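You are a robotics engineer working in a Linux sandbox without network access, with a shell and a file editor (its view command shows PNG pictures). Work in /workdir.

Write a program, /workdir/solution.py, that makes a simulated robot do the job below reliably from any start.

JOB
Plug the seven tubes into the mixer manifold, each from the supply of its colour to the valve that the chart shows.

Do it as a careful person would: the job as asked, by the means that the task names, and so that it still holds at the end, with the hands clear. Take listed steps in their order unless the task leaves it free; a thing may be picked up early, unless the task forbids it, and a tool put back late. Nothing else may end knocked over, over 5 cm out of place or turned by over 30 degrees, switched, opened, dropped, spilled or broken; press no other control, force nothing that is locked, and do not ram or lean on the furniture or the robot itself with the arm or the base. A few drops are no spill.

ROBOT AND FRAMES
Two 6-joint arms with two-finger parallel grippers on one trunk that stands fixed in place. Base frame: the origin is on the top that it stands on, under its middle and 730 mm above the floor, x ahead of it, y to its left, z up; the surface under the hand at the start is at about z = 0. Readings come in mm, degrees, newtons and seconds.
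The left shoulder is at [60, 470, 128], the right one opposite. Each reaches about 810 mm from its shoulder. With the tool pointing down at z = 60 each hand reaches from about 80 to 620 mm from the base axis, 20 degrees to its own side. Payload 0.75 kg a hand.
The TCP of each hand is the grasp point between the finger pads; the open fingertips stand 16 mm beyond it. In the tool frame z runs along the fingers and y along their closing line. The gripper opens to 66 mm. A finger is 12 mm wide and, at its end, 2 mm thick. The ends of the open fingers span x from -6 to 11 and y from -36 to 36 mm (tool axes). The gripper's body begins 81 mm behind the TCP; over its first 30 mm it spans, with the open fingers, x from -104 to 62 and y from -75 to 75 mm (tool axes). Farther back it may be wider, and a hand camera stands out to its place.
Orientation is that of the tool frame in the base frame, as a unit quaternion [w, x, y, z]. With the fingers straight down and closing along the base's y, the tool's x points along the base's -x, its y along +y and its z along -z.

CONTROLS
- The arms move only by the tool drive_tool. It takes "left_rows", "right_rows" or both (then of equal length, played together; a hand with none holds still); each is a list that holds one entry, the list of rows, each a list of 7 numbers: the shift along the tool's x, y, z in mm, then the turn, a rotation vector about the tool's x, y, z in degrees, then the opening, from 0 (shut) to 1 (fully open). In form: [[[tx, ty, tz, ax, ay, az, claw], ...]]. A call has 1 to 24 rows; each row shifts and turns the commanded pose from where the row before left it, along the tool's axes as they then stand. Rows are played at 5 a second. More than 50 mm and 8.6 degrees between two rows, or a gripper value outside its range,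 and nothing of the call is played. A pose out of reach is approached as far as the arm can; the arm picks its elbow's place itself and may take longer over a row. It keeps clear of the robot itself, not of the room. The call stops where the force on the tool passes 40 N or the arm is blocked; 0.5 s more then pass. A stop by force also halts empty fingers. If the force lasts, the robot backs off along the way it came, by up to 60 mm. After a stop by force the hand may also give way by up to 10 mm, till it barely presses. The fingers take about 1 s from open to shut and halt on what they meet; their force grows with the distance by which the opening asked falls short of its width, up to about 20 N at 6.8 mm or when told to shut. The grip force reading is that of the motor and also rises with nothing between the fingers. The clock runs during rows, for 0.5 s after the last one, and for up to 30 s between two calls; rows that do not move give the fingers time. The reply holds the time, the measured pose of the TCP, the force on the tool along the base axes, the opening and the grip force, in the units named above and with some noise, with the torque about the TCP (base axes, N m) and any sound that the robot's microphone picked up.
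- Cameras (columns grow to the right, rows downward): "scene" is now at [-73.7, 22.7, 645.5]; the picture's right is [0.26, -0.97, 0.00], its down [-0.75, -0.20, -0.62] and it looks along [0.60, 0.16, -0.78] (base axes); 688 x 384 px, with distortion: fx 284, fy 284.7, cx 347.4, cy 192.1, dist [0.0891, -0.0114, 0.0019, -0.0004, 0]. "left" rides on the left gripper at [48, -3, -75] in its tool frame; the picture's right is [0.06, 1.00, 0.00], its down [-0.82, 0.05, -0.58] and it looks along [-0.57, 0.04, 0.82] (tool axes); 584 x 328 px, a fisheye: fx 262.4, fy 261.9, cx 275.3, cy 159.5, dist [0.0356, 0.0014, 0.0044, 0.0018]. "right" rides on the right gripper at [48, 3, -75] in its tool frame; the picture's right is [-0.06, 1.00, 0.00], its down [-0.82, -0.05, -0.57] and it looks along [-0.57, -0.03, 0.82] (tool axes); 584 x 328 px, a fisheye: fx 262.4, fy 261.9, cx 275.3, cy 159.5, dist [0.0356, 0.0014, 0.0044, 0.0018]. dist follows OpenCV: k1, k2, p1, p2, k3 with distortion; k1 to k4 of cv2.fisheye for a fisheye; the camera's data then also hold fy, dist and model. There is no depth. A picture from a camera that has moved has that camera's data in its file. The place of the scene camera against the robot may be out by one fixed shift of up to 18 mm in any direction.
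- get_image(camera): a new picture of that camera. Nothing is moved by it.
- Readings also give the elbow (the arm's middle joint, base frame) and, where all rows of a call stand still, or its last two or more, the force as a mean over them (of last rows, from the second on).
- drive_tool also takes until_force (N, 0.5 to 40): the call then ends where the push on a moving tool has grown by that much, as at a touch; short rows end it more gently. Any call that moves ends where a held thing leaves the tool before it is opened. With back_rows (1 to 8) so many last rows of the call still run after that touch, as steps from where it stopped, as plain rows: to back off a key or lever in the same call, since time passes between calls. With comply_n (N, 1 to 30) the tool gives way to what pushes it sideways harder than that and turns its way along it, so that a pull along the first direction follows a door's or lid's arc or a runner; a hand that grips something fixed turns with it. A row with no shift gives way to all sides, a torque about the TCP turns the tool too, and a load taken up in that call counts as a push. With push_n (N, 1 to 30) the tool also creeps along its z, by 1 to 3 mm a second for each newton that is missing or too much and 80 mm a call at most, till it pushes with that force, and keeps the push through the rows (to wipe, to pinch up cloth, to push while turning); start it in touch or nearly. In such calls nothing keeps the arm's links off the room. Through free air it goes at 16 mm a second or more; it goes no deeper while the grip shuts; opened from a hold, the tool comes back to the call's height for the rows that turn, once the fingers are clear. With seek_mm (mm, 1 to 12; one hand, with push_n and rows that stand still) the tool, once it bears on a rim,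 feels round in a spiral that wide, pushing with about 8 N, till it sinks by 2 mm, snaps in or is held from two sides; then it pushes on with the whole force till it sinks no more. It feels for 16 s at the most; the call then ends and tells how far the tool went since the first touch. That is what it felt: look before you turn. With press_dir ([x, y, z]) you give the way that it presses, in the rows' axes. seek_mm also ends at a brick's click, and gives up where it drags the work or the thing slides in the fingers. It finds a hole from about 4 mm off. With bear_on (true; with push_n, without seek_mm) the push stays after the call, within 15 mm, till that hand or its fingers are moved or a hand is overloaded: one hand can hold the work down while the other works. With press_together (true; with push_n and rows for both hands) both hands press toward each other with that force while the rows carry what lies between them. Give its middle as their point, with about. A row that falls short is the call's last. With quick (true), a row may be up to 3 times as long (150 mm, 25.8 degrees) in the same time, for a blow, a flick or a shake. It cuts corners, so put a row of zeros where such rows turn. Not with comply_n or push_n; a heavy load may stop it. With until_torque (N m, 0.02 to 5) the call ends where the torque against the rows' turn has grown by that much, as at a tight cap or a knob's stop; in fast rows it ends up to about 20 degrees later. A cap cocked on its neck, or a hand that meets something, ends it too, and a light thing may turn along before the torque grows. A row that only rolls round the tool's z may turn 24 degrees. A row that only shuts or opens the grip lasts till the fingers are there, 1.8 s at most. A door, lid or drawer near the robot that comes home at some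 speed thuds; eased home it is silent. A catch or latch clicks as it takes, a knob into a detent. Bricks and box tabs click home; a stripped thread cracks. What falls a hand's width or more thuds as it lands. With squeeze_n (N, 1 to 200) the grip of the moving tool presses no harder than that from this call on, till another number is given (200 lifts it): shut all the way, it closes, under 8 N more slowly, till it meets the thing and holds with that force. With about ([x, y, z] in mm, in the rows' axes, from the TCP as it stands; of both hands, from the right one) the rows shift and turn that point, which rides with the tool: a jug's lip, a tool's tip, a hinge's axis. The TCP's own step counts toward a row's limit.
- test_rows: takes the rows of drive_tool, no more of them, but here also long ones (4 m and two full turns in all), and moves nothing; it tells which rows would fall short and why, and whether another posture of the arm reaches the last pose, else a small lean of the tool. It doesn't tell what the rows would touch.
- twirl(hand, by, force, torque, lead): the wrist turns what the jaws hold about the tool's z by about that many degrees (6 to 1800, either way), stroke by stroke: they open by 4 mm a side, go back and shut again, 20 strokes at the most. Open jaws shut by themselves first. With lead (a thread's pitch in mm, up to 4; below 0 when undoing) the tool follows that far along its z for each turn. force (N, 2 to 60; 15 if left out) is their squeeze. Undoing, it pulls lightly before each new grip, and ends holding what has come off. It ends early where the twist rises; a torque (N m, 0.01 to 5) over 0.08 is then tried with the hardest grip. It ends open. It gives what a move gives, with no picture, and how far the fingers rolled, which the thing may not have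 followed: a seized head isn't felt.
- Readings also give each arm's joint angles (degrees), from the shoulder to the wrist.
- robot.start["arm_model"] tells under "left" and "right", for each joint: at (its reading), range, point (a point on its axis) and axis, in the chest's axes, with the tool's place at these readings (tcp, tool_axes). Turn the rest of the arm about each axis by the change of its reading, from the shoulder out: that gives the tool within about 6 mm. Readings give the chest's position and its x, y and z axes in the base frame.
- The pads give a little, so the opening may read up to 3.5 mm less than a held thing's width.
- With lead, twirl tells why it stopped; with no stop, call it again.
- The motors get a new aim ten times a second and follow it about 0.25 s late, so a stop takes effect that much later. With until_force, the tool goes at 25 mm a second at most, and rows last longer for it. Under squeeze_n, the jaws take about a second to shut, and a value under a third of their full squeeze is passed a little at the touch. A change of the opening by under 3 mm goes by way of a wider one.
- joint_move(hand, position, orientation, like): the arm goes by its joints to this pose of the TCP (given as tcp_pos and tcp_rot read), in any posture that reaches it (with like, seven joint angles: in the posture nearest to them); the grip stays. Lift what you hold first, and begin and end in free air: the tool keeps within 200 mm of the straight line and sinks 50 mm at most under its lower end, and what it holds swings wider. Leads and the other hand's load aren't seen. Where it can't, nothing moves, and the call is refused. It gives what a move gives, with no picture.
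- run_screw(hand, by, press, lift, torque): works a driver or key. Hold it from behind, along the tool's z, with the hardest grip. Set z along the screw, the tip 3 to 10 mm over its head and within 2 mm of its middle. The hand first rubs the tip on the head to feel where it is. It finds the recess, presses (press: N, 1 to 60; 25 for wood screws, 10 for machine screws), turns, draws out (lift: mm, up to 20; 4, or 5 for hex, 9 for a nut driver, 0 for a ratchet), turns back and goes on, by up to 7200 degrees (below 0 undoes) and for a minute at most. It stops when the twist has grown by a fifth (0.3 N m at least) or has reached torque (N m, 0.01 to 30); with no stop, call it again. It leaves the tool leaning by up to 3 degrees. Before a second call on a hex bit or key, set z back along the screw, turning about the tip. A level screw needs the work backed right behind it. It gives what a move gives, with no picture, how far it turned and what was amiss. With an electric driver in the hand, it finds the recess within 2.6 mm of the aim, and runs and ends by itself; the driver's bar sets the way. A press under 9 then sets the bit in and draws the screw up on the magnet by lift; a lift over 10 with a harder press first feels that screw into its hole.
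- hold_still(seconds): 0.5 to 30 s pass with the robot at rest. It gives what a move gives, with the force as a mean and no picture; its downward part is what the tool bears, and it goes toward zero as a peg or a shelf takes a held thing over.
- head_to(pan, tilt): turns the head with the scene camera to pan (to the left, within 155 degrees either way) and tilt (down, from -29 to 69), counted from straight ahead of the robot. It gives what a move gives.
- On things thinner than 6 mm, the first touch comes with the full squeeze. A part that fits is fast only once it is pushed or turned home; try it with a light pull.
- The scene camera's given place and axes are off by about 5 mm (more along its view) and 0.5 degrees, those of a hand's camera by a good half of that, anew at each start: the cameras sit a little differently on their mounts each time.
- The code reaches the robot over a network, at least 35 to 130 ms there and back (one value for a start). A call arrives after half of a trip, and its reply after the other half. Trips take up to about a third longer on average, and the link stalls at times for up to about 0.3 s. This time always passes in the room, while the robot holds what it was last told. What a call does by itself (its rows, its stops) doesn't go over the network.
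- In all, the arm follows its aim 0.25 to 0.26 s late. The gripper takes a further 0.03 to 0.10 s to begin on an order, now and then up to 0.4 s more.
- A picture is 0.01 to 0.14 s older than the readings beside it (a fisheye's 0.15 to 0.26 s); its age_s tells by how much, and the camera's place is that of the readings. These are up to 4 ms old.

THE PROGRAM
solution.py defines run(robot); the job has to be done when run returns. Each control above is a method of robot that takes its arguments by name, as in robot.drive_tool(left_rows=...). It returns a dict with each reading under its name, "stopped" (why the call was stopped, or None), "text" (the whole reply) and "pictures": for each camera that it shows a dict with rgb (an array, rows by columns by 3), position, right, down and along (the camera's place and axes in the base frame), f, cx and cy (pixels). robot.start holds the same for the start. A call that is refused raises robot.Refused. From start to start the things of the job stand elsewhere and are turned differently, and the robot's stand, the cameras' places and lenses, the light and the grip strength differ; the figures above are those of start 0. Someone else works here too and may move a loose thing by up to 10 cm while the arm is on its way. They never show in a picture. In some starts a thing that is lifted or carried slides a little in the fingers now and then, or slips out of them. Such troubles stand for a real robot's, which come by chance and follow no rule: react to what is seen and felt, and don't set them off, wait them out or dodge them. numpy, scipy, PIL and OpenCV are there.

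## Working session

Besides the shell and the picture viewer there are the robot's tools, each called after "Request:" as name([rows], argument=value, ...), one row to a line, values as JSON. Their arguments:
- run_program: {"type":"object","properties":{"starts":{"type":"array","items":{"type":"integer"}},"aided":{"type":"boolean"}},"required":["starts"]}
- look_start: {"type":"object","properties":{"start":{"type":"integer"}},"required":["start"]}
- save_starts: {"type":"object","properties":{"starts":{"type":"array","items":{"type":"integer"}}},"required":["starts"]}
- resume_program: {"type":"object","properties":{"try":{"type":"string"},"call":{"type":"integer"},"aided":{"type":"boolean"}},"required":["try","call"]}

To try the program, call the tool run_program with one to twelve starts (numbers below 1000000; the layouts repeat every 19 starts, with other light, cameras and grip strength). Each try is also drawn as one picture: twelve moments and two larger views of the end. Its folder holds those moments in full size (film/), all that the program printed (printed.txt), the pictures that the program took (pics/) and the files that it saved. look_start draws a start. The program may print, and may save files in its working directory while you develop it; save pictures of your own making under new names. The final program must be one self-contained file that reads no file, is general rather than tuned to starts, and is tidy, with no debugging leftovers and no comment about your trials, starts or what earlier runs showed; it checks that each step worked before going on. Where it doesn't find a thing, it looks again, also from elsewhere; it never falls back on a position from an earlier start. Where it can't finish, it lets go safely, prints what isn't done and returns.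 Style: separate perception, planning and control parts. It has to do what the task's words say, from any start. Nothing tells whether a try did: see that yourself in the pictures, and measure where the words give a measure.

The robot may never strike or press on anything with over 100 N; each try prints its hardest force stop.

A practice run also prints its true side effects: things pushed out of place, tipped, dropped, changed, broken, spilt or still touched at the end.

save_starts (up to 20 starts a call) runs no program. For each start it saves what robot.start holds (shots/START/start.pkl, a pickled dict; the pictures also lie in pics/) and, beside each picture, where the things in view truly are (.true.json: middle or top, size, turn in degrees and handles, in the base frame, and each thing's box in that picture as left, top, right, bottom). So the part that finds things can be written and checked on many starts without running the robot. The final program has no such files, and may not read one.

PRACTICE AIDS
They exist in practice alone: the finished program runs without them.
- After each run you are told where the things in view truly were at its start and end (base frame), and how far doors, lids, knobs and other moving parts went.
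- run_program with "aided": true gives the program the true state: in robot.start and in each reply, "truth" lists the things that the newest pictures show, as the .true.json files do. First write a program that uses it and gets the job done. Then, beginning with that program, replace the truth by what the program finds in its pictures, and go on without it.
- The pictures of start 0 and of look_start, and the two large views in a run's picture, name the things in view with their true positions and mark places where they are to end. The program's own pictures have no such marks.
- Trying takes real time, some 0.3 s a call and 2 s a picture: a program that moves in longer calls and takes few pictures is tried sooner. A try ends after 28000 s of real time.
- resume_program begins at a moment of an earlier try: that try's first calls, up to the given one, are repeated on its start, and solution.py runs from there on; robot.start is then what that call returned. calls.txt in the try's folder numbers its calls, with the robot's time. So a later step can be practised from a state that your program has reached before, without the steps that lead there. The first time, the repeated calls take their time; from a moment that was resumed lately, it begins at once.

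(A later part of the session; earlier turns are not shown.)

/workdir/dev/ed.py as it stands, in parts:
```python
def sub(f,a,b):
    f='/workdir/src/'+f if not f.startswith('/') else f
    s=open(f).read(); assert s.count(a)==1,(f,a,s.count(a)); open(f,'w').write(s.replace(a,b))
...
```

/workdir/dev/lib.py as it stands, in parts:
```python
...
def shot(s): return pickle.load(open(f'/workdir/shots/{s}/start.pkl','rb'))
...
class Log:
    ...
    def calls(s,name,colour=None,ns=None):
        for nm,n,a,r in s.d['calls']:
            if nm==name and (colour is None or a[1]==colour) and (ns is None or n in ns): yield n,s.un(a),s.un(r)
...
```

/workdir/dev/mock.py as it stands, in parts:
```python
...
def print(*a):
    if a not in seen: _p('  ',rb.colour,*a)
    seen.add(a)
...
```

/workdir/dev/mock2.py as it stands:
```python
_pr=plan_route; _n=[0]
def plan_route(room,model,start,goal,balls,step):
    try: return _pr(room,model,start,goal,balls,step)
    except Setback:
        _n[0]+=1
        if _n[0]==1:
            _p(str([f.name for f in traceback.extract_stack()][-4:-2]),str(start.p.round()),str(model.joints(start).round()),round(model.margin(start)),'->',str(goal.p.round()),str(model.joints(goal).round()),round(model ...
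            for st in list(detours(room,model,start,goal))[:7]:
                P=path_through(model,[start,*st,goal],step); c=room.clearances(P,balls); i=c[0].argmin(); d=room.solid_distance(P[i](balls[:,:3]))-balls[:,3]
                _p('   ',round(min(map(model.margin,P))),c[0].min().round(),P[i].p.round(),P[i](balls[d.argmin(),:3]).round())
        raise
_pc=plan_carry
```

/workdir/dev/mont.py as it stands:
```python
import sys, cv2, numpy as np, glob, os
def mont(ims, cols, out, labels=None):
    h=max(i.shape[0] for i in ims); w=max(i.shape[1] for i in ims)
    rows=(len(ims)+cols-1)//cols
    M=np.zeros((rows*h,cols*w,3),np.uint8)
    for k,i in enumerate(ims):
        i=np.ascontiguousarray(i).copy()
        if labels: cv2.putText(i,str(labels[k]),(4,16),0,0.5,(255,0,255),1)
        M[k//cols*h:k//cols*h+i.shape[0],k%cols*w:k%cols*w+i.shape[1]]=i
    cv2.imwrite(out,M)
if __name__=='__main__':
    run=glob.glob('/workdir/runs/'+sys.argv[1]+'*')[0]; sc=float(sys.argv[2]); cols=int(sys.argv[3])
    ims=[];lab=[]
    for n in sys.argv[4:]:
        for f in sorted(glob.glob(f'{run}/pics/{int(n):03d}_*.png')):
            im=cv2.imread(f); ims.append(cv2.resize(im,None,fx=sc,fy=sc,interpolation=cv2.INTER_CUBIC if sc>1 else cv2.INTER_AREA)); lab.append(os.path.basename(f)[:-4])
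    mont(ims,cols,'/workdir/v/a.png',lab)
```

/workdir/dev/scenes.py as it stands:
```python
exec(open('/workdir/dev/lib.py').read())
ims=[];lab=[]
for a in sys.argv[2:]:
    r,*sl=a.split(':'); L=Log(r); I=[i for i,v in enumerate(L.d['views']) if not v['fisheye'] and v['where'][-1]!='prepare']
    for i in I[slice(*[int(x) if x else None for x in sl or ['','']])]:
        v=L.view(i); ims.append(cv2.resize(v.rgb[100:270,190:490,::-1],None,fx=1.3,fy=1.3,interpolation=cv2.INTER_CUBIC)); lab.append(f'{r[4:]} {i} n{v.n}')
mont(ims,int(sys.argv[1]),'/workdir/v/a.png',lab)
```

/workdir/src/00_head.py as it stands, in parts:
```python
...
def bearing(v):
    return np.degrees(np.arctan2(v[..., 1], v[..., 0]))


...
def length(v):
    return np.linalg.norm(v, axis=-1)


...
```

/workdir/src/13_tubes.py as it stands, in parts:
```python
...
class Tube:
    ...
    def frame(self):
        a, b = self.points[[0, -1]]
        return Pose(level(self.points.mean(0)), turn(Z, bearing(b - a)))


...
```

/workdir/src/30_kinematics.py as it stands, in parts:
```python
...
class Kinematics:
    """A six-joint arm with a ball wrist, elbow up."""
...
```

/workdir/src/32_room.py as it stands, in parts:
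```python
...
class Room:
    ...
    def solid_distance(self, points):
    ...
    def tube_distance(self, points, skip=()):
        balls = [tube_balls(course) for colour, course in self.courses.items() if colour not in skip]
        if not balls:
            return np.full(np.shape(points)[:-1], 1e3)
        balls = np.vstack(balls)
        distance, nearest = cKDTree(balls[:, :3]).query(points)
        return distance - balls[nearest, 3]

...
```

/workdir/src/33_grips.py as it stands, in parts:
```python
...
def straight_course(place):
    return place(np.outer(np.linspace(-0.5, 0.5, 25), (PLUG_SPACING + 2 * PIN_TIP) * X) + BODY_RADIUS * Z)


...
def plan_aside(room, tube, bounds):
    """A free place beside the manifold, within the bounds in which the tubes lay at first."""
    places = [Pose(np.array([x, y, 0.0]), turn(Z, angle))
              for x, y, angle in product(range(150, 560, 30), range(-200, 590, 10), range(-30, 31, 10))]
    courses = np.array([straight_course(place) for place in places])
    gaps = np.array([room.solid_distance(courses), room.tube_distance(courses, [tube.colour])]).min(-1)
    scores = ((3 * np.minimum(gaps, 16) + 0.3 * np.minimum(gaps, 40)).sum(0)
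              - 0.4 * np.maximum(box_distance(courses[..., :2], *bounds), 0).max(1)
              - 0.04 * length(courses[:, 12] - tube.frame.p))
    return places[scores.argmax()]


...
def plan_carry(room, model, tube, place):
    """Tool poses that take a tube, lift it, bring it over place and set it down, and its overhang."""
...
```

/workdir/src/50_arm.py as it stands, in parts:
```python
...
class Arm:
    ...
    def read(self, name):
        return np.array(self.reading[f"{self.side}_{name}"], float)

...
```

```bash
cd /workdir && cat src/14_plug.py; cat dev/build.sh dev/b4.sh dev/p4.sh dev/sum.sh; cat dev/dbg.py dev/x1.py; ls dev
```

```text
# ---- Plugs ----

def plug_edges():
    """Points on a plug's edges: place, direction, normals of the two faces, painted, sharp."""
    rows = []
    bands = [(z, BODY_RADIUS, 1, 1) for z in (-8.5, -3, 3, 8.5)]
    bands += [(-15, 4.3, 1, 0), (-22, 2.9, 1, 0), (-28, 2.9, 1, 0), (15, 3.7, 0, 0), (20, 3.7, 0, 0)]
    for angle in range(0, 360, 45):
        face, corner, next_face = heading(angle + np.array([0, 22.5, 45]))
        rows += [(z * Z + 1.082 * radius * corner, Z, face, next_face, painted, sharp)
                 for z, radius, painted, sharp in bands]
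        across = np.cross(Z, face)
        rows += [(BODY_HALF * end + BODY_RADIUS * face + shift * across, across, face, end, 1, 1)
                 for end in (Z, -Z) for shift in (-1.5, 1.5)]
    return [np.array(column, np.float32) for column in zip(*rows)]


PLUG_EDGES = plug_edges()


def plug_scores(views, colour, places, turns, gap):
    """How well plugs at these poses match the edges and colours seen gap mm to either side."""
    points, along, first, second, painted, sharp = PLUG_EDGES
    total = 0.0
    for view in views:
        to_eye = np.einsum("ni,nij->nj", view.pose.p - places, turns)[:, None] - points
        facing = ((to_eye * first).sum(-1) > 0).astype(int) + ((to_eye * second).sum(-1) > 0)
        n, k = np.nonzero((facing == 1) | ((facing == 2) & (sharp > 0)))
        outline, ray = facing[n, k] == 1, to_eye[n, k]
        outward = np.cross(along[k], unit(ray))
        weight = (0.3 + 0.7 * length(outward)) * np.where(outline, 1.0, 0.35 * ramp(gap, 1.2, 0.6))
        outward = unit(outward) * np.sign((outward * (first + second)[k]).sum(-1, keepdims=True))
        outward *= np.maximum(gap, length(ray) / view.focal[0])[:, None]
        pairs = np.einsum("nij,snj->sni", turns[n], [points[k] - outward, points[k] + outward]) + places[n]
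        uv = view.project(pairs)
        (inner, outer), tint = sample(view.balanced, uv), sample(view.tints[colour], uv)
        step = length(inner - outer) / (length(inner + outer) / 2 + 0.2)
        edge = step / (step + 0.15)
        if colour == "white":
            fits = ramp(np.ptp(inner, axis=-1) / (inner.max(-1) + 0.01), 0.3, 0.15) * ramp(inner.max(-1), 0.3, 0.55)
            match = 1.3 * edge * fits + 0.4 * tint[0] - 0.4 * outline * tint[1]
        else:
            match = edge * ramp(tint[0], 0, 0.4) + 0.6 * outline * (tint[0] - tint[1])
        match = np.where(painted[k] > 0, match, 0.5 * edge)
        seen = sample(view.clear, uv).min(0)
        total += np.bincount(n, weight * seen * match, len(places)) / np.bincount(n, weight, len(places))
    return total / len(views)


def fit_plug(views, colour, guesses, spread, doubt=None, score=plug_scores):
    """The best plug pose near the guesses, and its score.

    spread gives the first search steps along and about the plug's axes (mm, degrees);
    doubt(places, turns) is taken off the scores.
    """
    random = np.random.default_rng(0)
    places, turns = np.array([g.p for g in guesses]), np.array([g.R for g in guesses])
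    for shrink in np.geomspace(1, 0.06, 14):
        parents = random.integers(len(places), size=300)
        steps = random.normal(size=(len(parents), 6)) * spread * shrink ** np.repeat([1, 0.75], 3)
        places = np.vstack([places, places[parents] + np.einsum("nij,nj->ni", turns[parents], steps[:, :3])])
        turns = np.vstack([turns, turns[parents] @ turn_by(steps[:, 3:])])
        scores = score(views, colour, places, turns, gap=2.2 * shrink)
        order = np.argsort((doubt(places, turns) if doubt else 0) - scores)[:int(8 + 40 * shrink)]
        places, turns = places[order], turns[order]
    return Pose(places[0], turns[0]), scores[order[0]]


def plug_axes(pin, up=Z):
    y = unit(np.cross(pin, up))
    return np.stack([np.cross(y, unit(pin)), y, unit(pin)], -1)


def near(guess, scales):
    """A doubt that grows with the distance from guess, along and about its axes."""
    def doubt(places, turns):
        errors = np.hstack([guess.local(places), turn_vector(guess.R.T @ turns)]) / scales
        return 0.02 * (np.sqrt(1 + errors ** 2) - 1).sum(-1)
    return doubt


def find_lying_plug(views, tube):
    """The plug at the left end of a tube on the table."""
    end, inner = (0, 12) if tube.points[0, 1] > tube.points[-1, 1] else (-1, -13)
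    guess = Pose(level(tube.points[end], BODY_RADIUS), plug_axes(level(tube.points[end] - tube.points[inner])))
    return fit_plug(views, tube.colour, [guess], (2, 2, 5, 6, 4, 8), near(guess, (1.5, 5, 12, 12, 4, 10)))[0]


def spot_hanging_plug(view, colour, supply, manifold, chart):
    """Roughly where the scene picture shows the free plug of a tube that stands in its supply."""
    way, rise, beyond = (c.ravel() for c in np.meshgrid(np.arange(360.0), np.radians(np.arange(-18, 33)), range(-40, 41, 10)))
    grid = supply + 20 * Z + (163 + beyond[:, None]) * (np.cos(rise)[:, None] * heading(way) + np.outer(np.sin(rise), Z))
    marks = view.at(blur(tube_tint(view, colour, manifold, chart), 2.0), grid)
    marks -= 0.002 * np.abs(beyond) + 0.0006 * np.abs(grid[:, 2] - supply[2])
    return grid[marks.argmax()] if marks.max() > 0.2 else None


def find_hanging_plug(views, colour, socket, spot):
    """Searches the space round spot for a plug that points down and away from the socket."""
    across, heights = np.arange(-56, 57, 3.0), np.arange(max(spot[2] - 70, BODY_RADIUS), spot[2] + 60, 3.0)
    grid = np.stack(np.meshgrid(across, across, heights), -1).reshape(-1, 3) + level(spot)
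    for view in views:
        marks = view.tints[colour]
        if colour == "white":
            value = view.balanced.min(-1)
            marks = cv2.morphologyEx(blur(value, 1), cv2.MORPH_GRADIENT, np.ones((21, 21))) * 3 * (value > 0.5)
        grid = grid[view.at(blur(marks, 2) * view.clear, grid) > 0.45]
    if not len(grid):
        return None, 0.0
    outward = unit(level(grid - socket))
    found = []
    for tilt in np.radians((25, 50, 75)):
        for part in np.array_split(np.arange(len(grid)), len(grid) // 2000 + 1):
            turns = plug_axes(np.sin(tilt) * outward[part] - np.cos(tilt) * Z)
            found += zip(plug_scores(views, colour, grid[part], turns, gap=2.5), grid[part], turns)
    found.sort(key=lambda entry: -entry[0])
    fits = []
    while found and len(fits) < 3:
        close = [length(p - found[0][1]) < 12 for _, p, _ in found[:3000]]
        guesses = [Pose(p, R) for (_, p, R), is_close in zip(found, close) if is_close][:10]
        fits.append(fit_plug(views, colour, guesses, (2, 2, 2.5, 12, 12, 20)))
        found = [entry for entry, is_close in zip(found, close) if not is_close]
    return max(fits, key=lambda fit: fit[1])


def held_edges():
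    """The edges of a plug seen from behind and a little from +x: place, direction, weight."""
    rows = []
    for z, radius, widest, step, shifts, weight in ((BODY_HALF, BODY_RADIUS, 45, 45, (-2, 0, 2), 1.3),
                                                    (-BODY_HALF, BODY_RADIUS, 135, 45, (-2, 0, 2), 1.0),
                                                    (-BODY_HALF, 5.2, 90, 30, (0,), 0.6),
                                                    (SLEEVE_END, 3.6, 60, 30, (0,), 0.6)):
        for face in heading(np.arange(-widest, widest + 1, step)):
            across = np.cross(Z, face)
            rows += [(z * Z + radius * face + shift * across, across, weight) for shift in shifts]
    rows += [(z * Z + 1.082 * BODY_RADIUS * heading(angle), Z, 0.5)
             for z in (-6, 0, 6) for angle in (-67.5, -22.5, 22.5, 67.5)]
    return [np.array(column) for column in zip(*rows)]


HELD_EDGES = held_edges()
HELD_FACES = (BODY_RADIUS * heading(np.array([-45, 0, 45]))[:, None] + np.outer(np.linspace(-7, 7, 6), Z)).reshape(-1, 3)


def held_scores(views, colour, places, turns, gap):
    """As plug_scores, for a plug between the fingers; its side faces must be in sight and even."""
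    points, along, weight = HELD_EDGES
    total = 0.0
    for view in views:
        uv, ahead, faces = (view.project(np.einsum("nij,kj->nki", turns, p) + places[:, None])
                            for p in (points, points + along, HELD_FACES))
        across = unit((ahead - uv)[..., ::-1] * [1, -1]) * max(1.0, 1.5 * gap)
        a, b = sample(view.balanced, uv + across), sample(view.balanced, uv - across)
        step = length(a - b) / (length(a + b) / 2 + 0.2)
        edge = step / (step + 0.15)
        shades = sample(view.balanced, faces).reshape(len(places), 3, -1, 3)
        uneven = length(np.ptp(shades, axis=2)) / (length(shades.mean(2)) + 0.2)
        painted = sample(view.tints[colour], faces).reshape(len(places), 3, -1).mean(2)
        in_sight = ramp(np.sum((view.pose.p - places) * turns[:, :, 0], -1), 12, 22)
        edge[:, :9] *= np.repeat(in_sight[:, None] * ramp(uneven, 1.0, 0.15) * (0.8 + 0.4 * painted), 3, axis=1)
        total += edge @ weight / weight.sum()
    return total / len(views)


def find_held_plug(views, colour, guess):
    """Between the pads a plug can only slide and pitch."""
    return fit_plug(views, colour, [guess], (1.5, 0.4, 2, 0.3, 6, 0.5), near(guess, (5, 1, 2, 1, 8, 2)), held_scores)
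#!/bin/bash
# build.sh [extra files...] : src + extras -> solution.py
cd /workdir; cat src/*.py "$@" > solution.py; python3 -m py_compile solution.py && wc -l solution.py
cd /workdir; bash dev/build.sh dev/dbg.py dev/x1.py dev/x4.py; sed -i 's/for _ in range(12):/for _ in range(%s):/' solution.py; sed -i "s/range(%s)/range(${1:-4})/" solution.py
cd /workdir; n=$(ls runs | tail -1 | cut -c1-3); python3 dev/scenes.py 4 $(ls runs | grep ^$n | sed "s/$/:${S:-0}:-1/"); for d in runs/${n}_*; do echo == $d; grep -v -e track_man -e ' cal ' -e '^Setback' -e lies_on -e plan_carry $d/printed.txt | tr -s ' ' | tr -d "'" | sed 's/SETBACK \[[a-z_, ]*\]//;s/ o \[.*//' | cut -c1-170 | awk -v k=${1:-3} '($3!="l" && $3!="r") || NR%k==0'; done
#!/bin/bash
# one line per run, then its setbacks
n=$(ls /workdir/runs | tail -1 | cut -c1-3)
for d in /workdir/runs/${2:-$n}_start${1:-*}; do p=$d/printed.txt
echo "== $(basename $d) snaps $(grep -c snap $p) az $(grep -o 'az [0-9]* dist [0-9]* z [0-9]*' $p | awk '{printf "%s/%s ",$2,$6}') $(grep -o '^.* real [0-9]*' $p)"
grep -e SETBACK -e Error -e True -e 'heard: [^s]' $p | tr -s ' ' | tr -d "'" | sed 's/SETBACK //;s/(the readings.*measured one//;s/the left arm fell short: //;s/connect, attempt, //' | cut -c1-190 | head -${N:-8}; done


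# ---- development only ----
import pickle, time, traceback, functools
np.set_printoptions(precision=1, suppress=True, linewidth=200)
DBG = dict(views=[], moves=[], calls=[], truth=[], t=0)
def _wrap(owner, name, after):
    f = owner[name] if isinstance(owner, dict) else getattr(owner, name)
    def g(*a, **k):
        r = f(*a, **k); after(r, *a, **k); return r
    if isinstance(owner, dict): owner[name] = g
    else: setattr(owner, name, g)
class Tap:
    def __init__(s, robot): s.r = robot; s.start = robot.start; s.Refused = robot.Refused; s.n = 0
    def __getattr__(s, name):
        def g(**k):
            r = getattr(s.r, name)(**k); s.n += 1; DBG['n'] = s.n
            DBG['truth'] = r.get('truth', []); DBG['t'] = r.get('time', DBG['t'])
            for l in r['text'].split('\n'):
                if l.startswith('heard'): say(l)
            return r
        return g
def say(*a): print('[%d %.0f]' % (DBG.get('n', 0), DBG['t']), *a)
def _view(v, owner):
    v.id = len(DBG['views']); arm = isinstance(owner, Arm)
    DBG['views'].append(dict(png=cv2.imencode('.png', v.rgb)[1], pose=(v.pose.p, v.pose.R), focal=v.focal, centre=v.centre, dist=v.dist, fisheye=v.fisheye,
        tool=(owner.pose.p, owner.pose.R) if arm else None, width=owner.width if arm else None, truth=DBG['truth'], n=DBG['n'], where=[f.name for f in traceback.extract_stack() if f.name not in ('g', '_view')][-3:]))
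def _plain(x):
    if isinstance(x, View): return ('view', x.id, x.pose.p, x.pose.R, bool(x.clear.all()))
    if isinstance(x, Pose): return ('pose', x.p, x.R)
    if isinstance(x, Tube): return ('tube', x.colour, x.points, x.seen)
    if isinstance(x, Room): return ('room', _plain(vars(x)))
    if isinstance(x, (list, tuple)): return [_plain(y) for y in x]
    if isinstance(x, dict): return {k: _plain(y) for k, y in x.items()}
    return None if callable(x) or isinstance(x, Kinematics) else x
def _true(colour, plug):
    P = [t for t in DBG['truth'] if t['name'] == colour + ' plug']
    if not P or plug is None: return ''
    t = min(P, key=lambda t: length(t['centre'] - plug.p))
    return 'err %s tilt %.0f/%s' % (plug(3 * Z) - t['centre'], angle_between(plug.R[:, 2], -Z), t.get('tilt'))
def _rec(name, show=None):
    def after(r, *a, **k):
        DBG['calls'].append((name, DBG['n'], _plain(a), _plain(r)))
        m = show and show(r, *a)
        if m is not None and m is not False: say(name, m)
    if name in globals(): _wrap(globals(), name, after)
def _ids(vs): return [v.id for v in vs]
_wrap(Arm, 'look', _view); _wrap(Job, 'scene', _view)
def _move(r, arm, aims):
    DBG['moves'].append((arm.side, DBG['n'], arm.model.joints(arm.aim), arm.model.joints(arm.reported), arm.model.joints(arm.goal) - arm.offsets, arm.sense.copy(), arm.trim.copy(),
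                         arm.read('contact_force'), arm.read('ft_torque'), arm.width, arm.pose.p - arm.goal.p))
    if VERBOSE and any(f.name in VERBOSE for f in traceback.extract_stack()): say('  ', arm.side[0], arm.goal.p, 'err', arm.pose.p - arm.goal.p, 'F', arm.read('contact_force'), 'w', arm.width, 'o', np.array(arm.reading[('left' if arm.side=='right' else 'right')+'_contact_force']))
_wrap(Arm, 'play', _move)
_rec('fit_plug', lambda r, v, c, *a: not v[0].clear.all() and not any(f.name == 'find_hanging_plug' for f in traceback.extract_stack()) and '%s %s %s pin %s score %.2f %s' % (_ids(v), c, r[0].p, r[0].R[:, 2] * 10, r[1], '' if v[0].clear.all() else _true(c, r[0])))
_rec('find_held_plug', lambda r, v, c, g: '%s %s %s slant %.1f score %.2f %s' % (_ids(v), c, r[0].p, angle_between(r[0].R[:, 2], Z), r[1], _true(c, DBG['job'].left.pose * r[0])))
_rec('find_hanging_plug', lambda r, v, c, s, *a: r[0] and 'az %.0f dist %.0f z %.0f score %.2f %s' % (bearing(r[0].p - s) % 360, length(level(r[0].p - s)), r[0].p[2], r[1], _true(c, r[0])))
_rec('track_manifold', lambda r, v, g, *a: (v.id, r and '%s %s' % (r.p - g.p, turn_vector(r.R @ g.R.T))))
_rec('trace_tube')
_rec('lies_on', lambda r, a, b: (a.colour, b.colour, bool(r)))
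_rec('plan_carry', lambda r, room, m, t, p: r and '%s grip %s z %s release %s over %d' % (t.colour, r[0][0].p, r[0][0].R[:, 2] * 10, r[0][3].p, r[1]))
_wrap(globals(), 'calibrate', lambda r, m, mt, s, *a: len(s) > 4 and say('cal', r[0], r[1].p, r[2].p, r[3]))
VERBOSE = False
def debugged(body):
    def run(robot):
        t0 = time.time()
        try:
            body(Tap(robot))
        except Exception as e:
            say([(f.name, f.lineno) for f in traceback.extract_tb(e.__traceback__) if f.name != 'g'][2:], repr(e))
        finally:
            DBG.pop('job', None); pickle.dump(DBG, open('log.pkl', 'wb'))
        say('real', time.time() - t0); print(' ' * 3000)
    return run
VERBOSE=('unpin',)
_rec('plan_swing', lambda r, room, m, t: '%s lever %s grip %s out %s' % (t.colour, r[0], r[1].p, r[2].p))
_rec('plan_lever', lambda r, room, m, x, s: '%s %s M %s %s' % (x, s, room.manifold.p, turn_vector(room.manifold.R)))
_wrap(Room,'pinned_points',lambda r,room,t: len(r) and say('pinned',t.colour,r[0],r[-1]))
_init=Setback.__init__
def _si(s,*a):
    _init(s,*a); say('SETBACK',[f.name for f in traceback.extract_stack() if f.name not in('g','_si')][-4:],*a, DBG['job'].left.read('joint angles') if 'job' in DBG else '')
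Setback.__init__=_si
_wrap(Job,'__init__',lambda r,job,*a: DBG.update(job=job))
_rec('hole_contrasts', lambda r,*a: round(float(r.max()),2))
_run=run
@debugged
def run(robot):
    _run(robot); DBG['job'].scene()
at.py
b4.sh
base0.py
build.sh
c1.py
cal.pkl
cam0.py
dbg.py
e1.py
e2.py
e3.py
e4.py
e5.py
e6.py
e7.py
ed.py
ex0.py
ins.py
kin0.py
last.sh
lib.py
mock.py
mock.sh
mock2.py
mont.py
moves.py
p4.sh
p5.py
rooms.pkl
rooms.py
scenes.py
show.py
sol.pkl
sum.sh
t1.py
t10.py
t11.py
t12.py
t13.py
t14.py
t15.py
t16.py
t17.py
t2.py
t3.py
t4.py
t5.py
t6.py
t7.py
t8.py
t9.py
x1.py
x2.py
x3.py
x4.py
x5.py
```

```bash
cd /workdir && cat dev/lib.py dev/x4.py dev/ed.py dev/mock.py | head -150; grep -h plan_carry runs/02[0-5]_*/printed.txt runs/03*/printed.txt | grep -o 'release \[[^]]*\]' | tr -d '[]' | awk '$3>250 || $2>280 {print $2,$3}' | tr '\n' ';'
```

```text
import glob,pickle,sys,os,json
for _f in sorted(glob.glob('/workdir/src/*.py')): exec(compile(open(_f).read(),_f,'exec'))
sys.path.append('/workdir/dev')
from mont import mont
np.set_printoptions(precision=2,suppress=True,linewidth=200)
def shot(s): return pickle.load(open(f'/workdir/shots/{s}/start.pkl','rb'))
def up(rgb,k): return cv2.resize(np.ascontiguousarray(rgb[:,:,::-1]),None,fx=k,fy=k,interpolation=cv2.INTER_CUBIC)
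def dots(im,uv,k,col=(255,0,255),r=1,off=(0,0)):
    for u in uv.reshape(-1,2):
        if np.all(np.abs(u)<5000): cv2.circle(im,tuple(int(v) for v in np.round((u-off+.5)*k-.5)),r,col,-1)
def rays(v,uv):
    uv=np.asarray(uv,float).reshape(-1,1,2); K=np.array([[v.focal[0],0,v.centre[0]],[0,v.focal[1],v.centre[1]],[0,0,1]])
    n=(cv2.fisheye.undistortPoints(uv,K,v.dist[:4]) if v.fisheye else cv2.undistortPoints(uv,K,v.dist)).reshape(-1,2)
    return unit(np.c_[n,np.ones(len(n))])@v.pose.R.T
def tcp(r,side='left'): return Pose(np.array(r[side+'_tcp_pos'],float),Rotation.from_quat(np.roll(r[side+'_tcp_rot'],-1)).as_matrix())
def calviews(s):
    """calibrated views of run 010"""
    K,x,N=pickle.load(open('/workdir/dev/sol.pkl','rb'))[s]; M=pickle.load(open('/workdir/dev/cal.pkl','rb'))[s][0]
    Mt=Pose(M.p+[x[0],x[1],x[15]],turn_by([x[16],x[17],x[2]])@M.R)
    L=pickle.load(open(f'/workdir/runs/010_start{s}/log.pkl','rb')); V=[]
    for tag,r,p in L[1:]:
        v=View(p['pictures']['left']); T=K.pose(K.joints(tcp(r))+x[3:9]); v.pose=T*Pose(x[9:12],turn_by(x[12:15]))*N; v.hide_fingers(T,66); v.truth=p.get('truth'); V.append(v)
    sc=View(L[0][2]['pictures']['scene']); F=find_manifold(sc); sc.pose.p+=Mt.p-F.p; sc.truth=L[0][2].get('truth')
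    return Mt,sc,V
class Log:
    def __init__(s,run):
        s.dir=sorted(glob.glob(f'/workdir/runs/{run}'))[-1]; s.d=pickle.load(open(s.dir+'/log.pkl','rb')); s.name=os.path.basename(s.dir)
    def view(s,i):
        d=s.d['views'][i]; v=View.__new__(View); v.rgb=cv2.imdecode(d['png'],1); v.pose=Pose(*d['pose']); v.id=i
        for k in('focal','centre','dist','fisheye','truth','n','where','width'): setattr(v,k,d[k])
        v.clear=np.pad(np.ones(np.array(v.rgb.shape[:2])-4,np.float32),2)
        if d['tool']: v.tool=Pose(*d['tool']); v.hide_fingers(v.tool,d['width'])
        return v
    def un(s,x):
        if isinstance(x,tuple):
            if x[0]=='view':
                v=s.view(x[1]); v.pose=Pose(x[2],x[3]); return v.riding(v.pose) if x[4] else v
            if x[0]=='room':
                r=Room(); vars(r).update(s.un(x[1])); return r
            return Pose(*x[1:]) if x[0]=='pose' else Tube(*x[1:])
        if isinstance(x,list): return [s.un(y) for y in x]
        if isinstance(x,dict): return {k:s.un(y) for k,y in x.items()}
        return x
    def calls(s,name,colour=None,ns=None):
        for nm,n,a,r in s.d['calls']:
            if nm==name and (colour is None or a[1]==colour) and (ns is None or n in ns): yield n,s.un(a),s.un(r)
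def draw_plug(v,plug,half=45,k=3,col=(255,0,255),others=()):
    c=np.round(v.project(plug.p)).astype(int); im=up(cv2.getRectSubPix(v.rgb,(2*half+1,2*half+1),tuple(map(float,c))),k)
    for pl,cc in [(plug,col)]+[(o,(255,255,0)) for o in others]:
        p,al,f1,f2,_,sh=PLUG_EDGES[:6]; e=pl.local(v.pose.p)-p; f=((e*f1).sum(1)>0).astype(int)+((e*f2).sum(1)>0); m=(f==1)|((f==2)&(sh>0))
        dots(im,v.project(pl(p[m])),k,cc,1,c-half)
    return im

def draw_held(v,plug,half=40,k=4):
    c=np.round(v.project(plug.p)).astype(int); im=up(cv2.getRectSubPix(v.rgb,(2*half+1,2*half+1),tuple(map(float,c))),k)
    dots(im,v.project(plug(HELD_EDGES[0])),k,(255,255,0),1,c-half); return im
def rooms():
    for s,(a,b,c,d) in pickle.load(open('/workdir/dev/rooms.pkl','rb')).items():
        r=Room(); r.manifold=Pose(a,b); r.chart=Pose(c,d); r.supplies=COLOURS; r.valves=['white','green','brown','yellow','blue','red','orange']; yield s,r
VERBOSE=('unpin',)
@debugged
def run(robot):
    job=DBG['job']=Job(robot); job.prepare(); job.attempt(job.clear_manifold); job.survey()
def _pic(r,arm,*a,**k):
    names=[f.name for f in traceback.extract_stack()]
    if 'unpin' in names and not {'lower_to_touch','take_tube','travel'}&set(names) and 'move' in names:
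        j=DBG['job']; j.right.look() if j.right.goal.p[1]>-60 else j.scene()
_wrap(Arm,'follow',_pic)
def sub(f,a,b):
    f='/workdir/src/'+f if not f.startswith('/') else f
    s=open(f).read(); assert s.count(a)==1,(f,a,s.count(a)); open(f,'w').write(s.replace(a,b))
def cut(f,a,b,new=''):
    p='/workdir/src/'+f; s=open(p).read(); i=s.index(a); j=s.index(b,i); open(p,'w').write(s[:i]+new+s[j:])
exec(open('/workdir/dev/lib.py').read())
import traceback,time
real={}; exec(open('/workdir/dev/lib.py').read(),real); R=dict(rooms())
class Refused(Exception): pass
class Robot:
    Refused=Refused
    def __init__(s,n):
        s.start=shot(n); s.r=dict(s.start); s.t=0; s.K={k:Kinematics(s.start,k) for k in('left','right')}; s.p={k:tcp(s.start,k) for k in s.K}; s.held=None; s.worst={}
    def get_image(s,camera): return s.start
    def head_to(s,**k): pass
    def hold_still(s,seconds): s.t+=seconds; return s.r
    def note(s,k,v):
        if v<s.worst.get(k,(1e9,))[0]: s.worst[k]=(round(float(v)),[f.name for f in traceback.extract_stack() if hasattr(Job,f.name)][-1],s.colour[:3])
    def drive_tool(s,**k):
        side='left' if 'left_rows' in k else 'right'; rows=k[side+'_rows'][0]; P=[]
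        for r in rows:
            assert length(r[:3])<=50 and length(r[3:6])<=8.6
            s.p[side]=s.p[side]*Pose(np.array(r[:3]),turn_by(r[3:6])); P.append(s.p[side]); s.note('m',s.K[side].margin(s.p[side]))
        b=hand_balls(rows[-1][6]*66); s.t>8 and s.note('c',W.clearances(P,b[b[:,3]>10])[0].min())
        s.t+=.2*len(rows)+.6; p=s.p[side]; w=rows[-1][6]*66
        if w<2 and not s.held:
            c=s.colour if w<.5 else min(T,key=lambda c:length(T[c]-p(17*Z)).min()); s.held=(c,side,p.local(T[c]))
        if w>2 and s.held and s.held[1]==side: T[s.held[0]]=level(p(s.held[2]),4) if s.r[side+'_width']<9 else T[s.held[0]]+1e4; s.held=None
        s.r=dict(s.r); s.r.update({side+'_tcp_pos':p.p,side+'_tcp_rot':np.roll(Rotation.from_matrix(p.R).as_quat(),1),side+'_width':w if w>2 else 5 if w>.5 else 13.7,'stopped':None,'text':'heard: snap'})
        return s.r
def tb(c): return Tube(c,T[c].copy(),np.ones(len(T[c])))
find_manifold=lambda *a: W.manifold; track_manifold=lambda *a: W.manifold; read_chart=lambda v:(W.chart,W.valves); name_colours=lambda s:COLOURS
find_tube=lambda v,c,*a: tb(c); trace_tube=lambda v,c,*a: tb(c); still_there=lambda *a:True; shifted_manifold=lambda *a:None
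hole_contrasts=lambda *a:np.zeros((2,7)); fit_plug=lambda v,c,g,*a:(g[0],1); plug_scores=lambda *a,**k:[1]; lies_on=lambda a,b:False
def hang(sup): return Pose(level(sup,47)+161*heading(AZ),plug_axes(heading(AZ)-Z))
spot_hanging_plug=lambda v,c,sup,*a: hang(sup).p; find_hanging_plug=lambda v,c,sup,*a:(hang(sup),1)
if os.path.exists('/workdir/dev/mock2.py'): exec(open('/workdir/dev/mock2.py').read())
_c=Job.connect
def conn(s,c):
    global AZ; AZ=rng.uniform(150,205); rb.colour=c
    _c(s,c)
    if s.room.socket_of(c,1) not in s.room.plugged: _p('  FAIL',c,round(AZ)); s.room.plugged[s.room.socket_of(c,0)]=s.room.plugged[s.room.socket_of(c,1)]=c; T[c]+=1e4; s.room.courses.pop(c,None)
Job.connect=conn
_p=print; seen=set()
def print(*a):
    if a not in seen: _p('  ',rb.colour,*a)
    seen.add(a)
for n in map(int,sys.argv[1:]):
    if n not in R: continue
    rng=np.random.default_rng(n+int(os.environ.get('SEED',0))); W=R[n]; v=View(shot(n)['pictures']['scene']); T={}; seen.clear()
    tr=json.load(open(f'/workdir/shots/{n}/pics/000_scene.true.json')); tr=tr if isinstance(tr,list) else tr['things']
    for c in COLOURS:
        P=[np.array(t['centre']) for t in tr if t['name']==c+' plug']
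        if len(P)==2: m=(P[0]+P[1])/2; u=unit(P[1]-P[0]); T[c]=np.linspace(m-119*u,m+119*u,120)-3*Z
        else:
            t=real['find_tube'](v,c,W.manifold,W.chart); T[c]=t.points if t else np.linspace([250,450,4],[488,450,4],120)
    rb=Robot(n); rb.colour=''; t0=time.time(); job=Job(rb)
    try: job.work()
    except Setback as e: _p('  FAIL',e,[f.name for f in traceback.extract_tb(e.__traceback__)])
    _p(n,'t',round(rb.t),'cpu',round(time.time()-t0),rb.worst)
393.4 470.7;411.4 -3.5;363.5 550.;338.4 373.;388.9 468.5;393.6 551.8;381.6 -22.8;341.8 367.1;474.1 -70.7;459.6 563.2;453.6 419.;288.7 370.8;477.3 503.5;381.4 -23.;357.5 -165.3;418.9 408.6;243.9 330.3;469.2 502.2;381.7 -23.2;471.8 502.2;381.5 -22.9;476.8 503.1;381.4 -23.;477.3 503.7;381.8 -23.2;483. 505.;381.3 -22.4;423.4 410.8;352.4 -175.3;457.3 472.8;333.3 -21.5;302.8 0.9;472.4 502.2;403.3 -10.2;363.7 573.2;
```

```bash
cd /workdir && python3 - <<'E'
exec(open('dev/ed.py').read())
sub('33_grips.py','''    scores = ((3 * np.minimum(gaps, 16) + 0.3 * np.minimum(gaps, 40)).sum(0)
''','''    hand_gaps = room.solid_distance(courses[:, 12] + 120 * Z)
    scores = ((3 * np.minimum(gaps, 16) + 0.3 * np.minimum(gaps, 40)).sum(0) + 4 * np.minimum(hand_gaps, 75)
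''')
E
cat > dev/t18.py <<'E'
exec(open('/workdir/dev/lib.py').read())
st=shot(0); K={k:Kinematics(st,k) for k in('left','right')}
for d in sorted(glob.glob('runs/02[3-5]_*')+glob.glob('runs/03[67]_*')):
    try: L=Log(os.path.basename(d))
    except Exception as e: continue
    b=None
    for n,a,r in L.calls('plan_carry'):
        room,_,tube,place=a
        if b is None:
            P=np.vstack(list(room.courses.values()))[:,:2]; b=P.min(0)-30,P.max(0)+30
        if place.p[1]<250 and place.p[0]<280: continue
        new=plan_aside(room,tube,b); m=min(K.values(),key=lambda k:length(k.shoulder-tube.frame.p))
        c=straight_course(new)
        try: s,_=plan_carry(room,m,tube,new); ok=s[3].p
        except Setback as e: ok=e
        print(L.name,tube.colour,tube.frame.p[:2].round(),place.p[:2],'->',new.p[:2],round(bearing(new.R[:,0])),'gaps',room.solid_distance(c).min().round(),room.tube_distance(c,[tube.colour]).min().round(),ok)
E
python3 dev/t18.py
```

```text
025_start13 green [477. -19.] [480. -70.] -> [480. -70.] 0 gaps 56.0 17.0 [474.11 -70.74  21.77]
025_start17 orange [546. 449.] [480. 560.] -> [360. 390.] 10 gaps 37.0 41.0 [334.53 388.47  23.  ]
025_start17 brown [525. 457.] [420. 410.] -> [420. 410.] 10 gaps 39.0 34.0 [453.56 418.96  23.07]
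025_start26 brown [317. 440.] [300. 380.] -> [300. 380.] 30 gaps 53.0 28.0 [288.75 370.84  23.  ]
025_start33 brown [293. 311.] [420. 480.] -> [420. 480.] 20 gaps 86.0 22.0 [477.26 503.48  23.  ]
025_start33 green [378.  17.] [360. -40.] -> [360. -40.] 30 gaps 44.0 24.0 [381.43 -23.    22.74]
025_start33 blue [445. -12.] [ 360. -170.] -> [ 360. -170.] 0 gaps 151.0 28.0 [ 357.5  -165.29   23.07]
025_start33 orange [386. 396.] [420. 410.] -> [420. 410.] 20 gaps 36.0 22.0 [418.91 408.59  23.  ]
025_start46 brown [234. 338.] [240. 330.] -> [240. 330.] 0 gaps 29.0 37.0 [243.9  330.27  23.  ]
036_start52 brown [292. 309.] [420. 480.] -> [420. 480.] 20 gaps 86.0 22.0 [483.   505.01  23.  ]
036_start52 green [377.  16.] [360. -40.] -> [360. -40.] 30 gaps 43.0 28.0 [381.3  -22.37  22.74]
036_start52 orange [385. 394.] [420. 410.] -> [420. 410.] 20 gaps 37.0 22.0 [423.36 410.76  23.  ]
036_start52 green [333. -28.] [ 330. -170.] -> [ 330. -170.] 0 gaps 156.0 32.0 [ 352.4 -175.3   22.5]
036_start52 brown [421. 488.] [420. 460.] -> [420. 460.] 20 gaps 87.0 40.0 [457.26 472.82  23.  ]
036_start84 green [302. -57.] [330. -20.] -> [330. -20.] -20 gaps 49.0 40.0 [333.35 -21.46  23.  ]
036_start84 green [292. -43.] [300. -10.] -> [300. -10.] -20 gaps 50.0 40.0 [302.81   0.85  23.  ]
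037_start52 brown [296. 314.] [420. 480.] -> [420. 480.] 20 gaps 86.0 23.0 [472.45 502.16  23.  ]
037_start52 green [378.  17.] [360. -40.] -> [360. -40.] 30 gaps 43.0 28.0 [403.28 -10.24  21.38]
037_start65 brown [232. 355.] [360. 570.] -> [360. 480.] -10 gaps 53.0 17.0 [364.17 482.51  23.  ]
```

```bash
cd /workdir && bash dev/b4.sh 5
```

```text
1867 solution.py
```

Request:
run_program(starts=[46,65], aided=true)

```text
start 46: the program ran to its end; ended at 214 s after 117 calls; force stops 0; side effects: none; picture: runs/038_start46/film.png
truly, at the start (base frame, mm): brown tube middle [220.0, 338.0, 6.0]; brown plug middle [109.0, 288.0, 7.0], turned 114.0 degrees; brown plug middle [331.0, 388.0, 8.0], turned 115.0 degrees; white tube middle [267.0, -118.0, 6.0]; white plug middle [160.0, -176.0, 7.0], turned 118.0 degrees; white plug middle [374.0, -58.0, 8.0], turned 120.0 degrees; yellow tube middle [409.0, 530.0, 5.0]; yellow plug middle [287.0, 522.0, 7.0], turned 94.0 degrees; yellow plug middle [531.0, 538.0, 7.0], turned 94.0 degrees; green tube middle [329.0, 115.0, 6.0]; green plug middle [207.0, 115.0, 21.0], turned 89.0 degrees; green plug middle [453.0, 115.0, 18.0], turned 94.0 degrees; orange tube middle [315.0, 374.0, 5.0]; orange plug middle [193.0, 379.0, 7.0], turned 88.0 degrees; orange plug middle [437.0, 369.0, 7.0], turned 88.0 degrees; blue tube middle [331.0, -79.0, 5.0]
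truly, at the end (base frame, mm): brown tube middle [220.0, 338.0, 6.0]; brown plug middle [109.0, 288.0, 7.0], turned 114.0 degrees; brown plug middle [331.0, 388.0, 8.0], turned 115.0 degrees; white tube middle [270.0, -119.0, 6.0]; white plug middle [162.0, -176.0, 7.0], turned 118.0 degrees; white plug middle [377.0, -62.0, 8.0], turned 118.0 degrees; yellow tube middle [409.0, 530.0, 5.0]; yellow plug middle [287.0, 522.0, 7.0], turned 94.0 degrees; yellow plug middle [531.0, 538.0, 7.0], turned 94.0 degrees; green tube middle [319.0, 9.0, 4.0]; green plug middle [210.0, -39.0, 8.0], turned 118.0 degrees; green plug middle [434.0, 32.0, 8.0], turned 108.0 degrees; orange tube middle [315.0, 374.0, 5.0]; orange plug middle [193.0, 379.0, 7.0], turned 88.0 degrees; orange plug middle [437.0, 369.0, 7.0], turned 88.0 degrees; blue tube middle [331.0, -86.0, 5.0]

start 65: the program ran to its end; ended at 230 s after 129 calls; force stops 0; side effects: none; picture: runs/038_start65/film.png
truly, at the start (base frame, mm): brown tube middle [220.0, 338.0, 6.0]; brown plug middle [109.0, 288.0, 7.0], turned 114.0 degrees; brown plug middle [331.0, 388.0, 8.0], turned 115.0 degrees; white tube middle [267.0, -118.0, 6.0]; white plug middle [160.0, -176.0, 7.0], turned 118.0 degrees; white plug middle [374.0, -58.0, 8.0], turned 120.0 degrees; yellow tube middle [409.0, 530.0, 5.0]; yellow plug middle [287.0, 522.0, 7.0], turned 94.0 degrees; yellow plug middle [531.0, 538.0, 7.0], turned 94.0 degrees; green tube middle [329.0, 115.0, 6.0]; green plug middle [207.0, 115.0, 21.0], turned 89.0 degrees; green plug middle [453.0, 115.0, 18.0], turned 94.0 degrees; orange tube middle [315.0, 374.0, 5.0]; orange plug middle [193.0, 379.0, 7.0], turned 88.0 degrees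; orange plug middle [437.0, 369.0, 7.0], turned 88.0 degrees; blue tube middle [331.0, -79.0, 5.0]
truly, at the end (base frame, mm): brown tube middle [220.0, 338.0, 6.0]; brown plug middle [109.0, 288.0, 7.0], turned 114.0 degrees; brown plug middle [331.0, 388.0, 8.0], turned 115.0 degrees; white tube middle [251.0, -130.0, 6.0]; white plug middle [143.0, -186.0, 7.0], turned 117.0 degrees; white plug middle [359.0, -72.0, 8.0], turned 118.0 degrees; yellow tube middle [409.0, 530.0, 5.0]; yellow plug middle [287.0, 522.0, 7.0], turned 94.0 degrees; yellow plug middle [531.0, 538.0, 7.0], turned 94.0 degrees; green tube middle [336.0, -16.0, 5.0]; green plug middle [243.0, -92.0, 11.0], turned 134.0 degrees; green plug middle [440.0, 44.0, 8.0], turned 123.0 degrees; orange tube middle [315.0, 374.0, 5.0]; orange plug middle [193.0, 379.0, 7.0], turned 88.0 degrees; orange plug middle [437.0, 369.0, 7.0], turned 88.0 degrees; blue tube middle [309.0, -99.0, 5.0]
```

```bash
cd /workdir && bash dev/p4.sh 6
```

```text
== runs/038_start46
[40 81] pinned green [-75.8 -76.6 -29.4] [ 71.6 -74.3 -24.5]
[40 81] pinned green [-75.8 -76.6 -29.4] [ 71.6 -74.3 -24.5]
[40 81] pinned green [-75.8 -76.6 -29.4] [ 71.6 -74.3 -24.5]
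[40 81] plan_swing green lever 62.0 grip [227.2 114. 17. ] out [269.7 -19.4 29. ]
[43 85] l [227.2 114. 35. ] err [ 0.6 2.4 -1.3] F [ 0.4 -0.3 1.6] w 27.9
[48 91] plan_lever 62.0 -1 M [340. 189.1 34. ] [-1.1 0.2 -2.3]
[55 100] r [398.9 45.1 39.4] err [ 2.3 -0.8 0.7] F [0.3 1. 1.4] w 66.0
[64 118] l [269.7 -19.4 29. ] err [ 1.6 0.5 -1.5] F [-1.9 5.8 -0.1] w 13.3
[79 147] pinned green [ 16.4 -140.5 -33.6] [ 71.5 -86.4 -23.5]
[79 147] pinned green [ 16.4 -140.5 -33.6] [ 71.5 -86.4 -23.5]
[79 147] pinned green [ 16.4 -140.5 -33.6] [ 71.5 -86.4 -23.5]
[79 147] plan_swing green lever -50.0 grip [434.8 124.5 28.8] out [429. 29.3 42.4]
[84 158] l [434.8 124.5 30.3] err [-0.1 0.1 0.7] F [ 0.5 -0.3 1.7] w 27.9
[89 162] plan_lever -50.0 -1 M [340. 189.1 34. ] [-1.1 0.2 -2.3]
[96 173] r [287. 49.6 39.4] err [ 1.4 -0.4 1.8] F [-0.7 0. 2. ] w 66.0
[103 184] r [311. 58.9 29.7] err [4.3 0.3 5.4] F [ 0.7 -5. 5.5] w 65.3
[113 207] l [435.2 41.5 90.5] err [-0.4 -0.7 -4.3] F [ 1.5 -1.1 -2.9] w 28.6
[117 212] real 190.83003211021423
 
== runs/038_start65
[40 80] pinned green [-74.8 -77. -29. ] [ 72. -75.4 -23.1]
[40 80] pinned green [-74.8 -77. -29. ] [ 72. -75.4 -23.1]
[40 80] pinned green [-74.8 -77. -29. ] [ 72. -75.4 -23.1]
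[40 80] plan_swing green lever 62.0 grip [227.4 113.1 17. ] out [268.5 -19.5 29. ]
[43 84] l [227.4 113.1 35. ] err [ 0.1 1.9 -2.5] F [ 0.2 -0.3 2. ] w 28.1
[48 88] plan_lever 62.0 -1 M [339.5 188.2 33.8] [-1.1 0.1 -2.4]
[55 98] r [398. 43.9 39.4] err [-0.4 -1.5 0.3] F [-1.4 -1.3 1.6] w 66.0
[64 114] l [268.5 -19.5 29. ] err [0.2 0.1 0.7] F [-3.2 5. -0.5] w 13.8
[79 142] pinned green [ 17.3 -141.2 -33.4] [ 70.6 -88.1 -23.9]
[79 142] pinned green [ 17.3 -141.2 -33.4] [ 70.6 -88.1 -23.9]
[79 142] pinned green [ 17.3 -141.2 -33.4] [ 70.6 -88.1 -23.9]
[79 142] plan_swing green lever -50.0 grip [435.9 122.6 26.6] out [430. 29.1 40.2]
[82 150]  the green tube has moved [ 35. 41.6 0. 57. 14.9 91.7 -124. ]
[83 151] l [447.8 127.8 74.9] err [ 1.1 1.5 -1.8] F [-4.1 2.9 0.1] w 27.7
[91 165] pinned green [ 16.5 -140.6 -33.4] [ 70.8 -88.4 -23.8]
[91 165] pinned green [ 16.5 -140.6 -33.4] [ 70.8 -88.4 -23.8]
[91 165] pinned green [ 16.5 -140.6 -33.4] [ 70.8 -88.4 -23.8]
[91 165] plan_swing green lever -50.0 grip [435.7 123.1 26.4] out [429.7 29.9 40. ]
[93 172] l [447.2 128.9 74.7] err [ 0.5 -0.1 -0.5] F [-6.3 2.8 -1. ] w 27.7
[100 178] l [435.7 123.1 23.9] err [-1.6 1.8 -2.4] F [ 1.3 -0.9 0.8] w 27.7
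[101 180] plan_lever -50.0 -1 M [339.5 188.2 33.8] [-1.1 0.1 -2.4]
[106 189] r [286.1 48.7 41.4] err [ 0.4 0.6 -0. ] F [-0.7 -2.7 1. ] w 66.0
[112 194] r [286.1 48.7 35.4] err [0.1 0.1 3.2] F [0. 0. 5.6] w 65.5
[123 220] r [ 190. -330. 300.] err [-1. -0.7 2. ] F [ 0.3 -0.1 -2.8] w 66.0
[129 228] real 206.04251980781555
 
```

View /workdir/v/a.png

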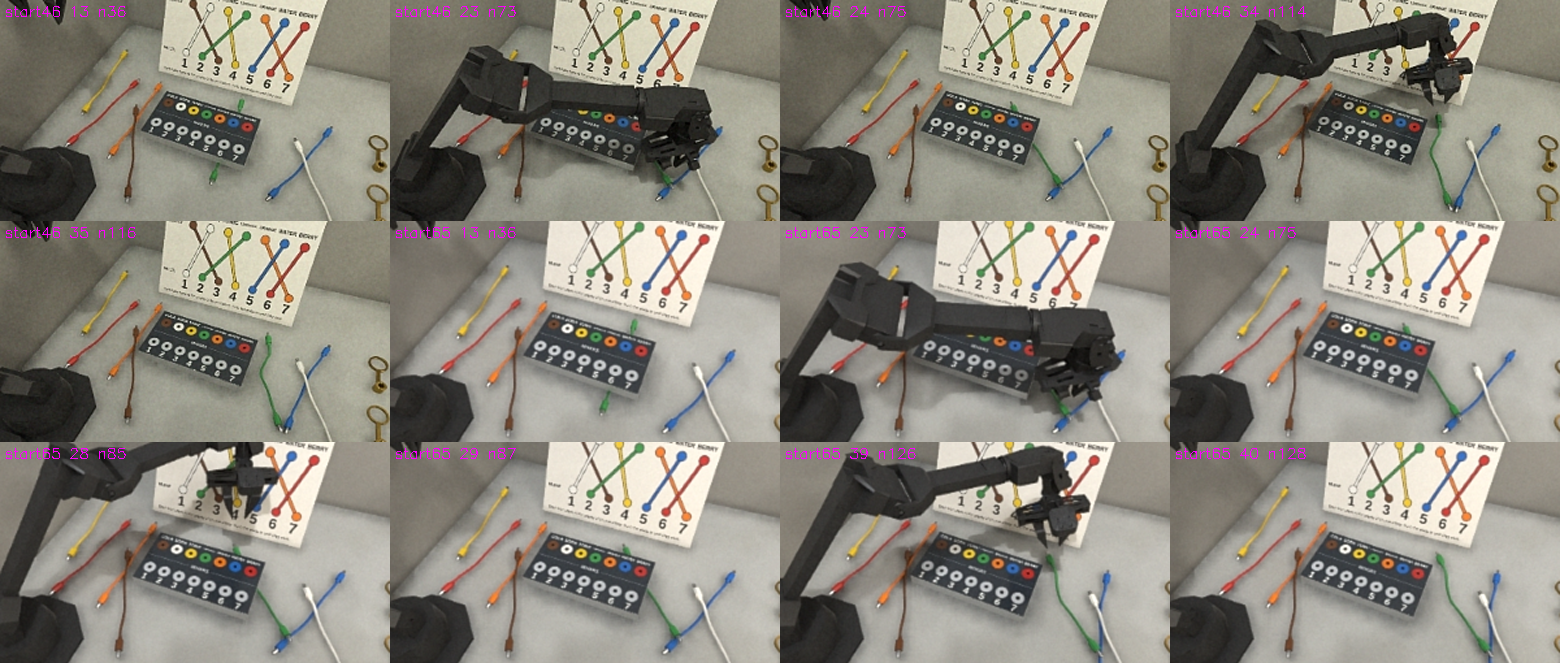

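```bash
cd /workdir && cp -r src keep/src_038 && sed -i "s/^VERBOSE=('unpin',)/VERBOSE=()/" dev/x1.py && bash dev/build.sh dev/dbg.py dev/x1.py
```

```text
1858 solution.py
```

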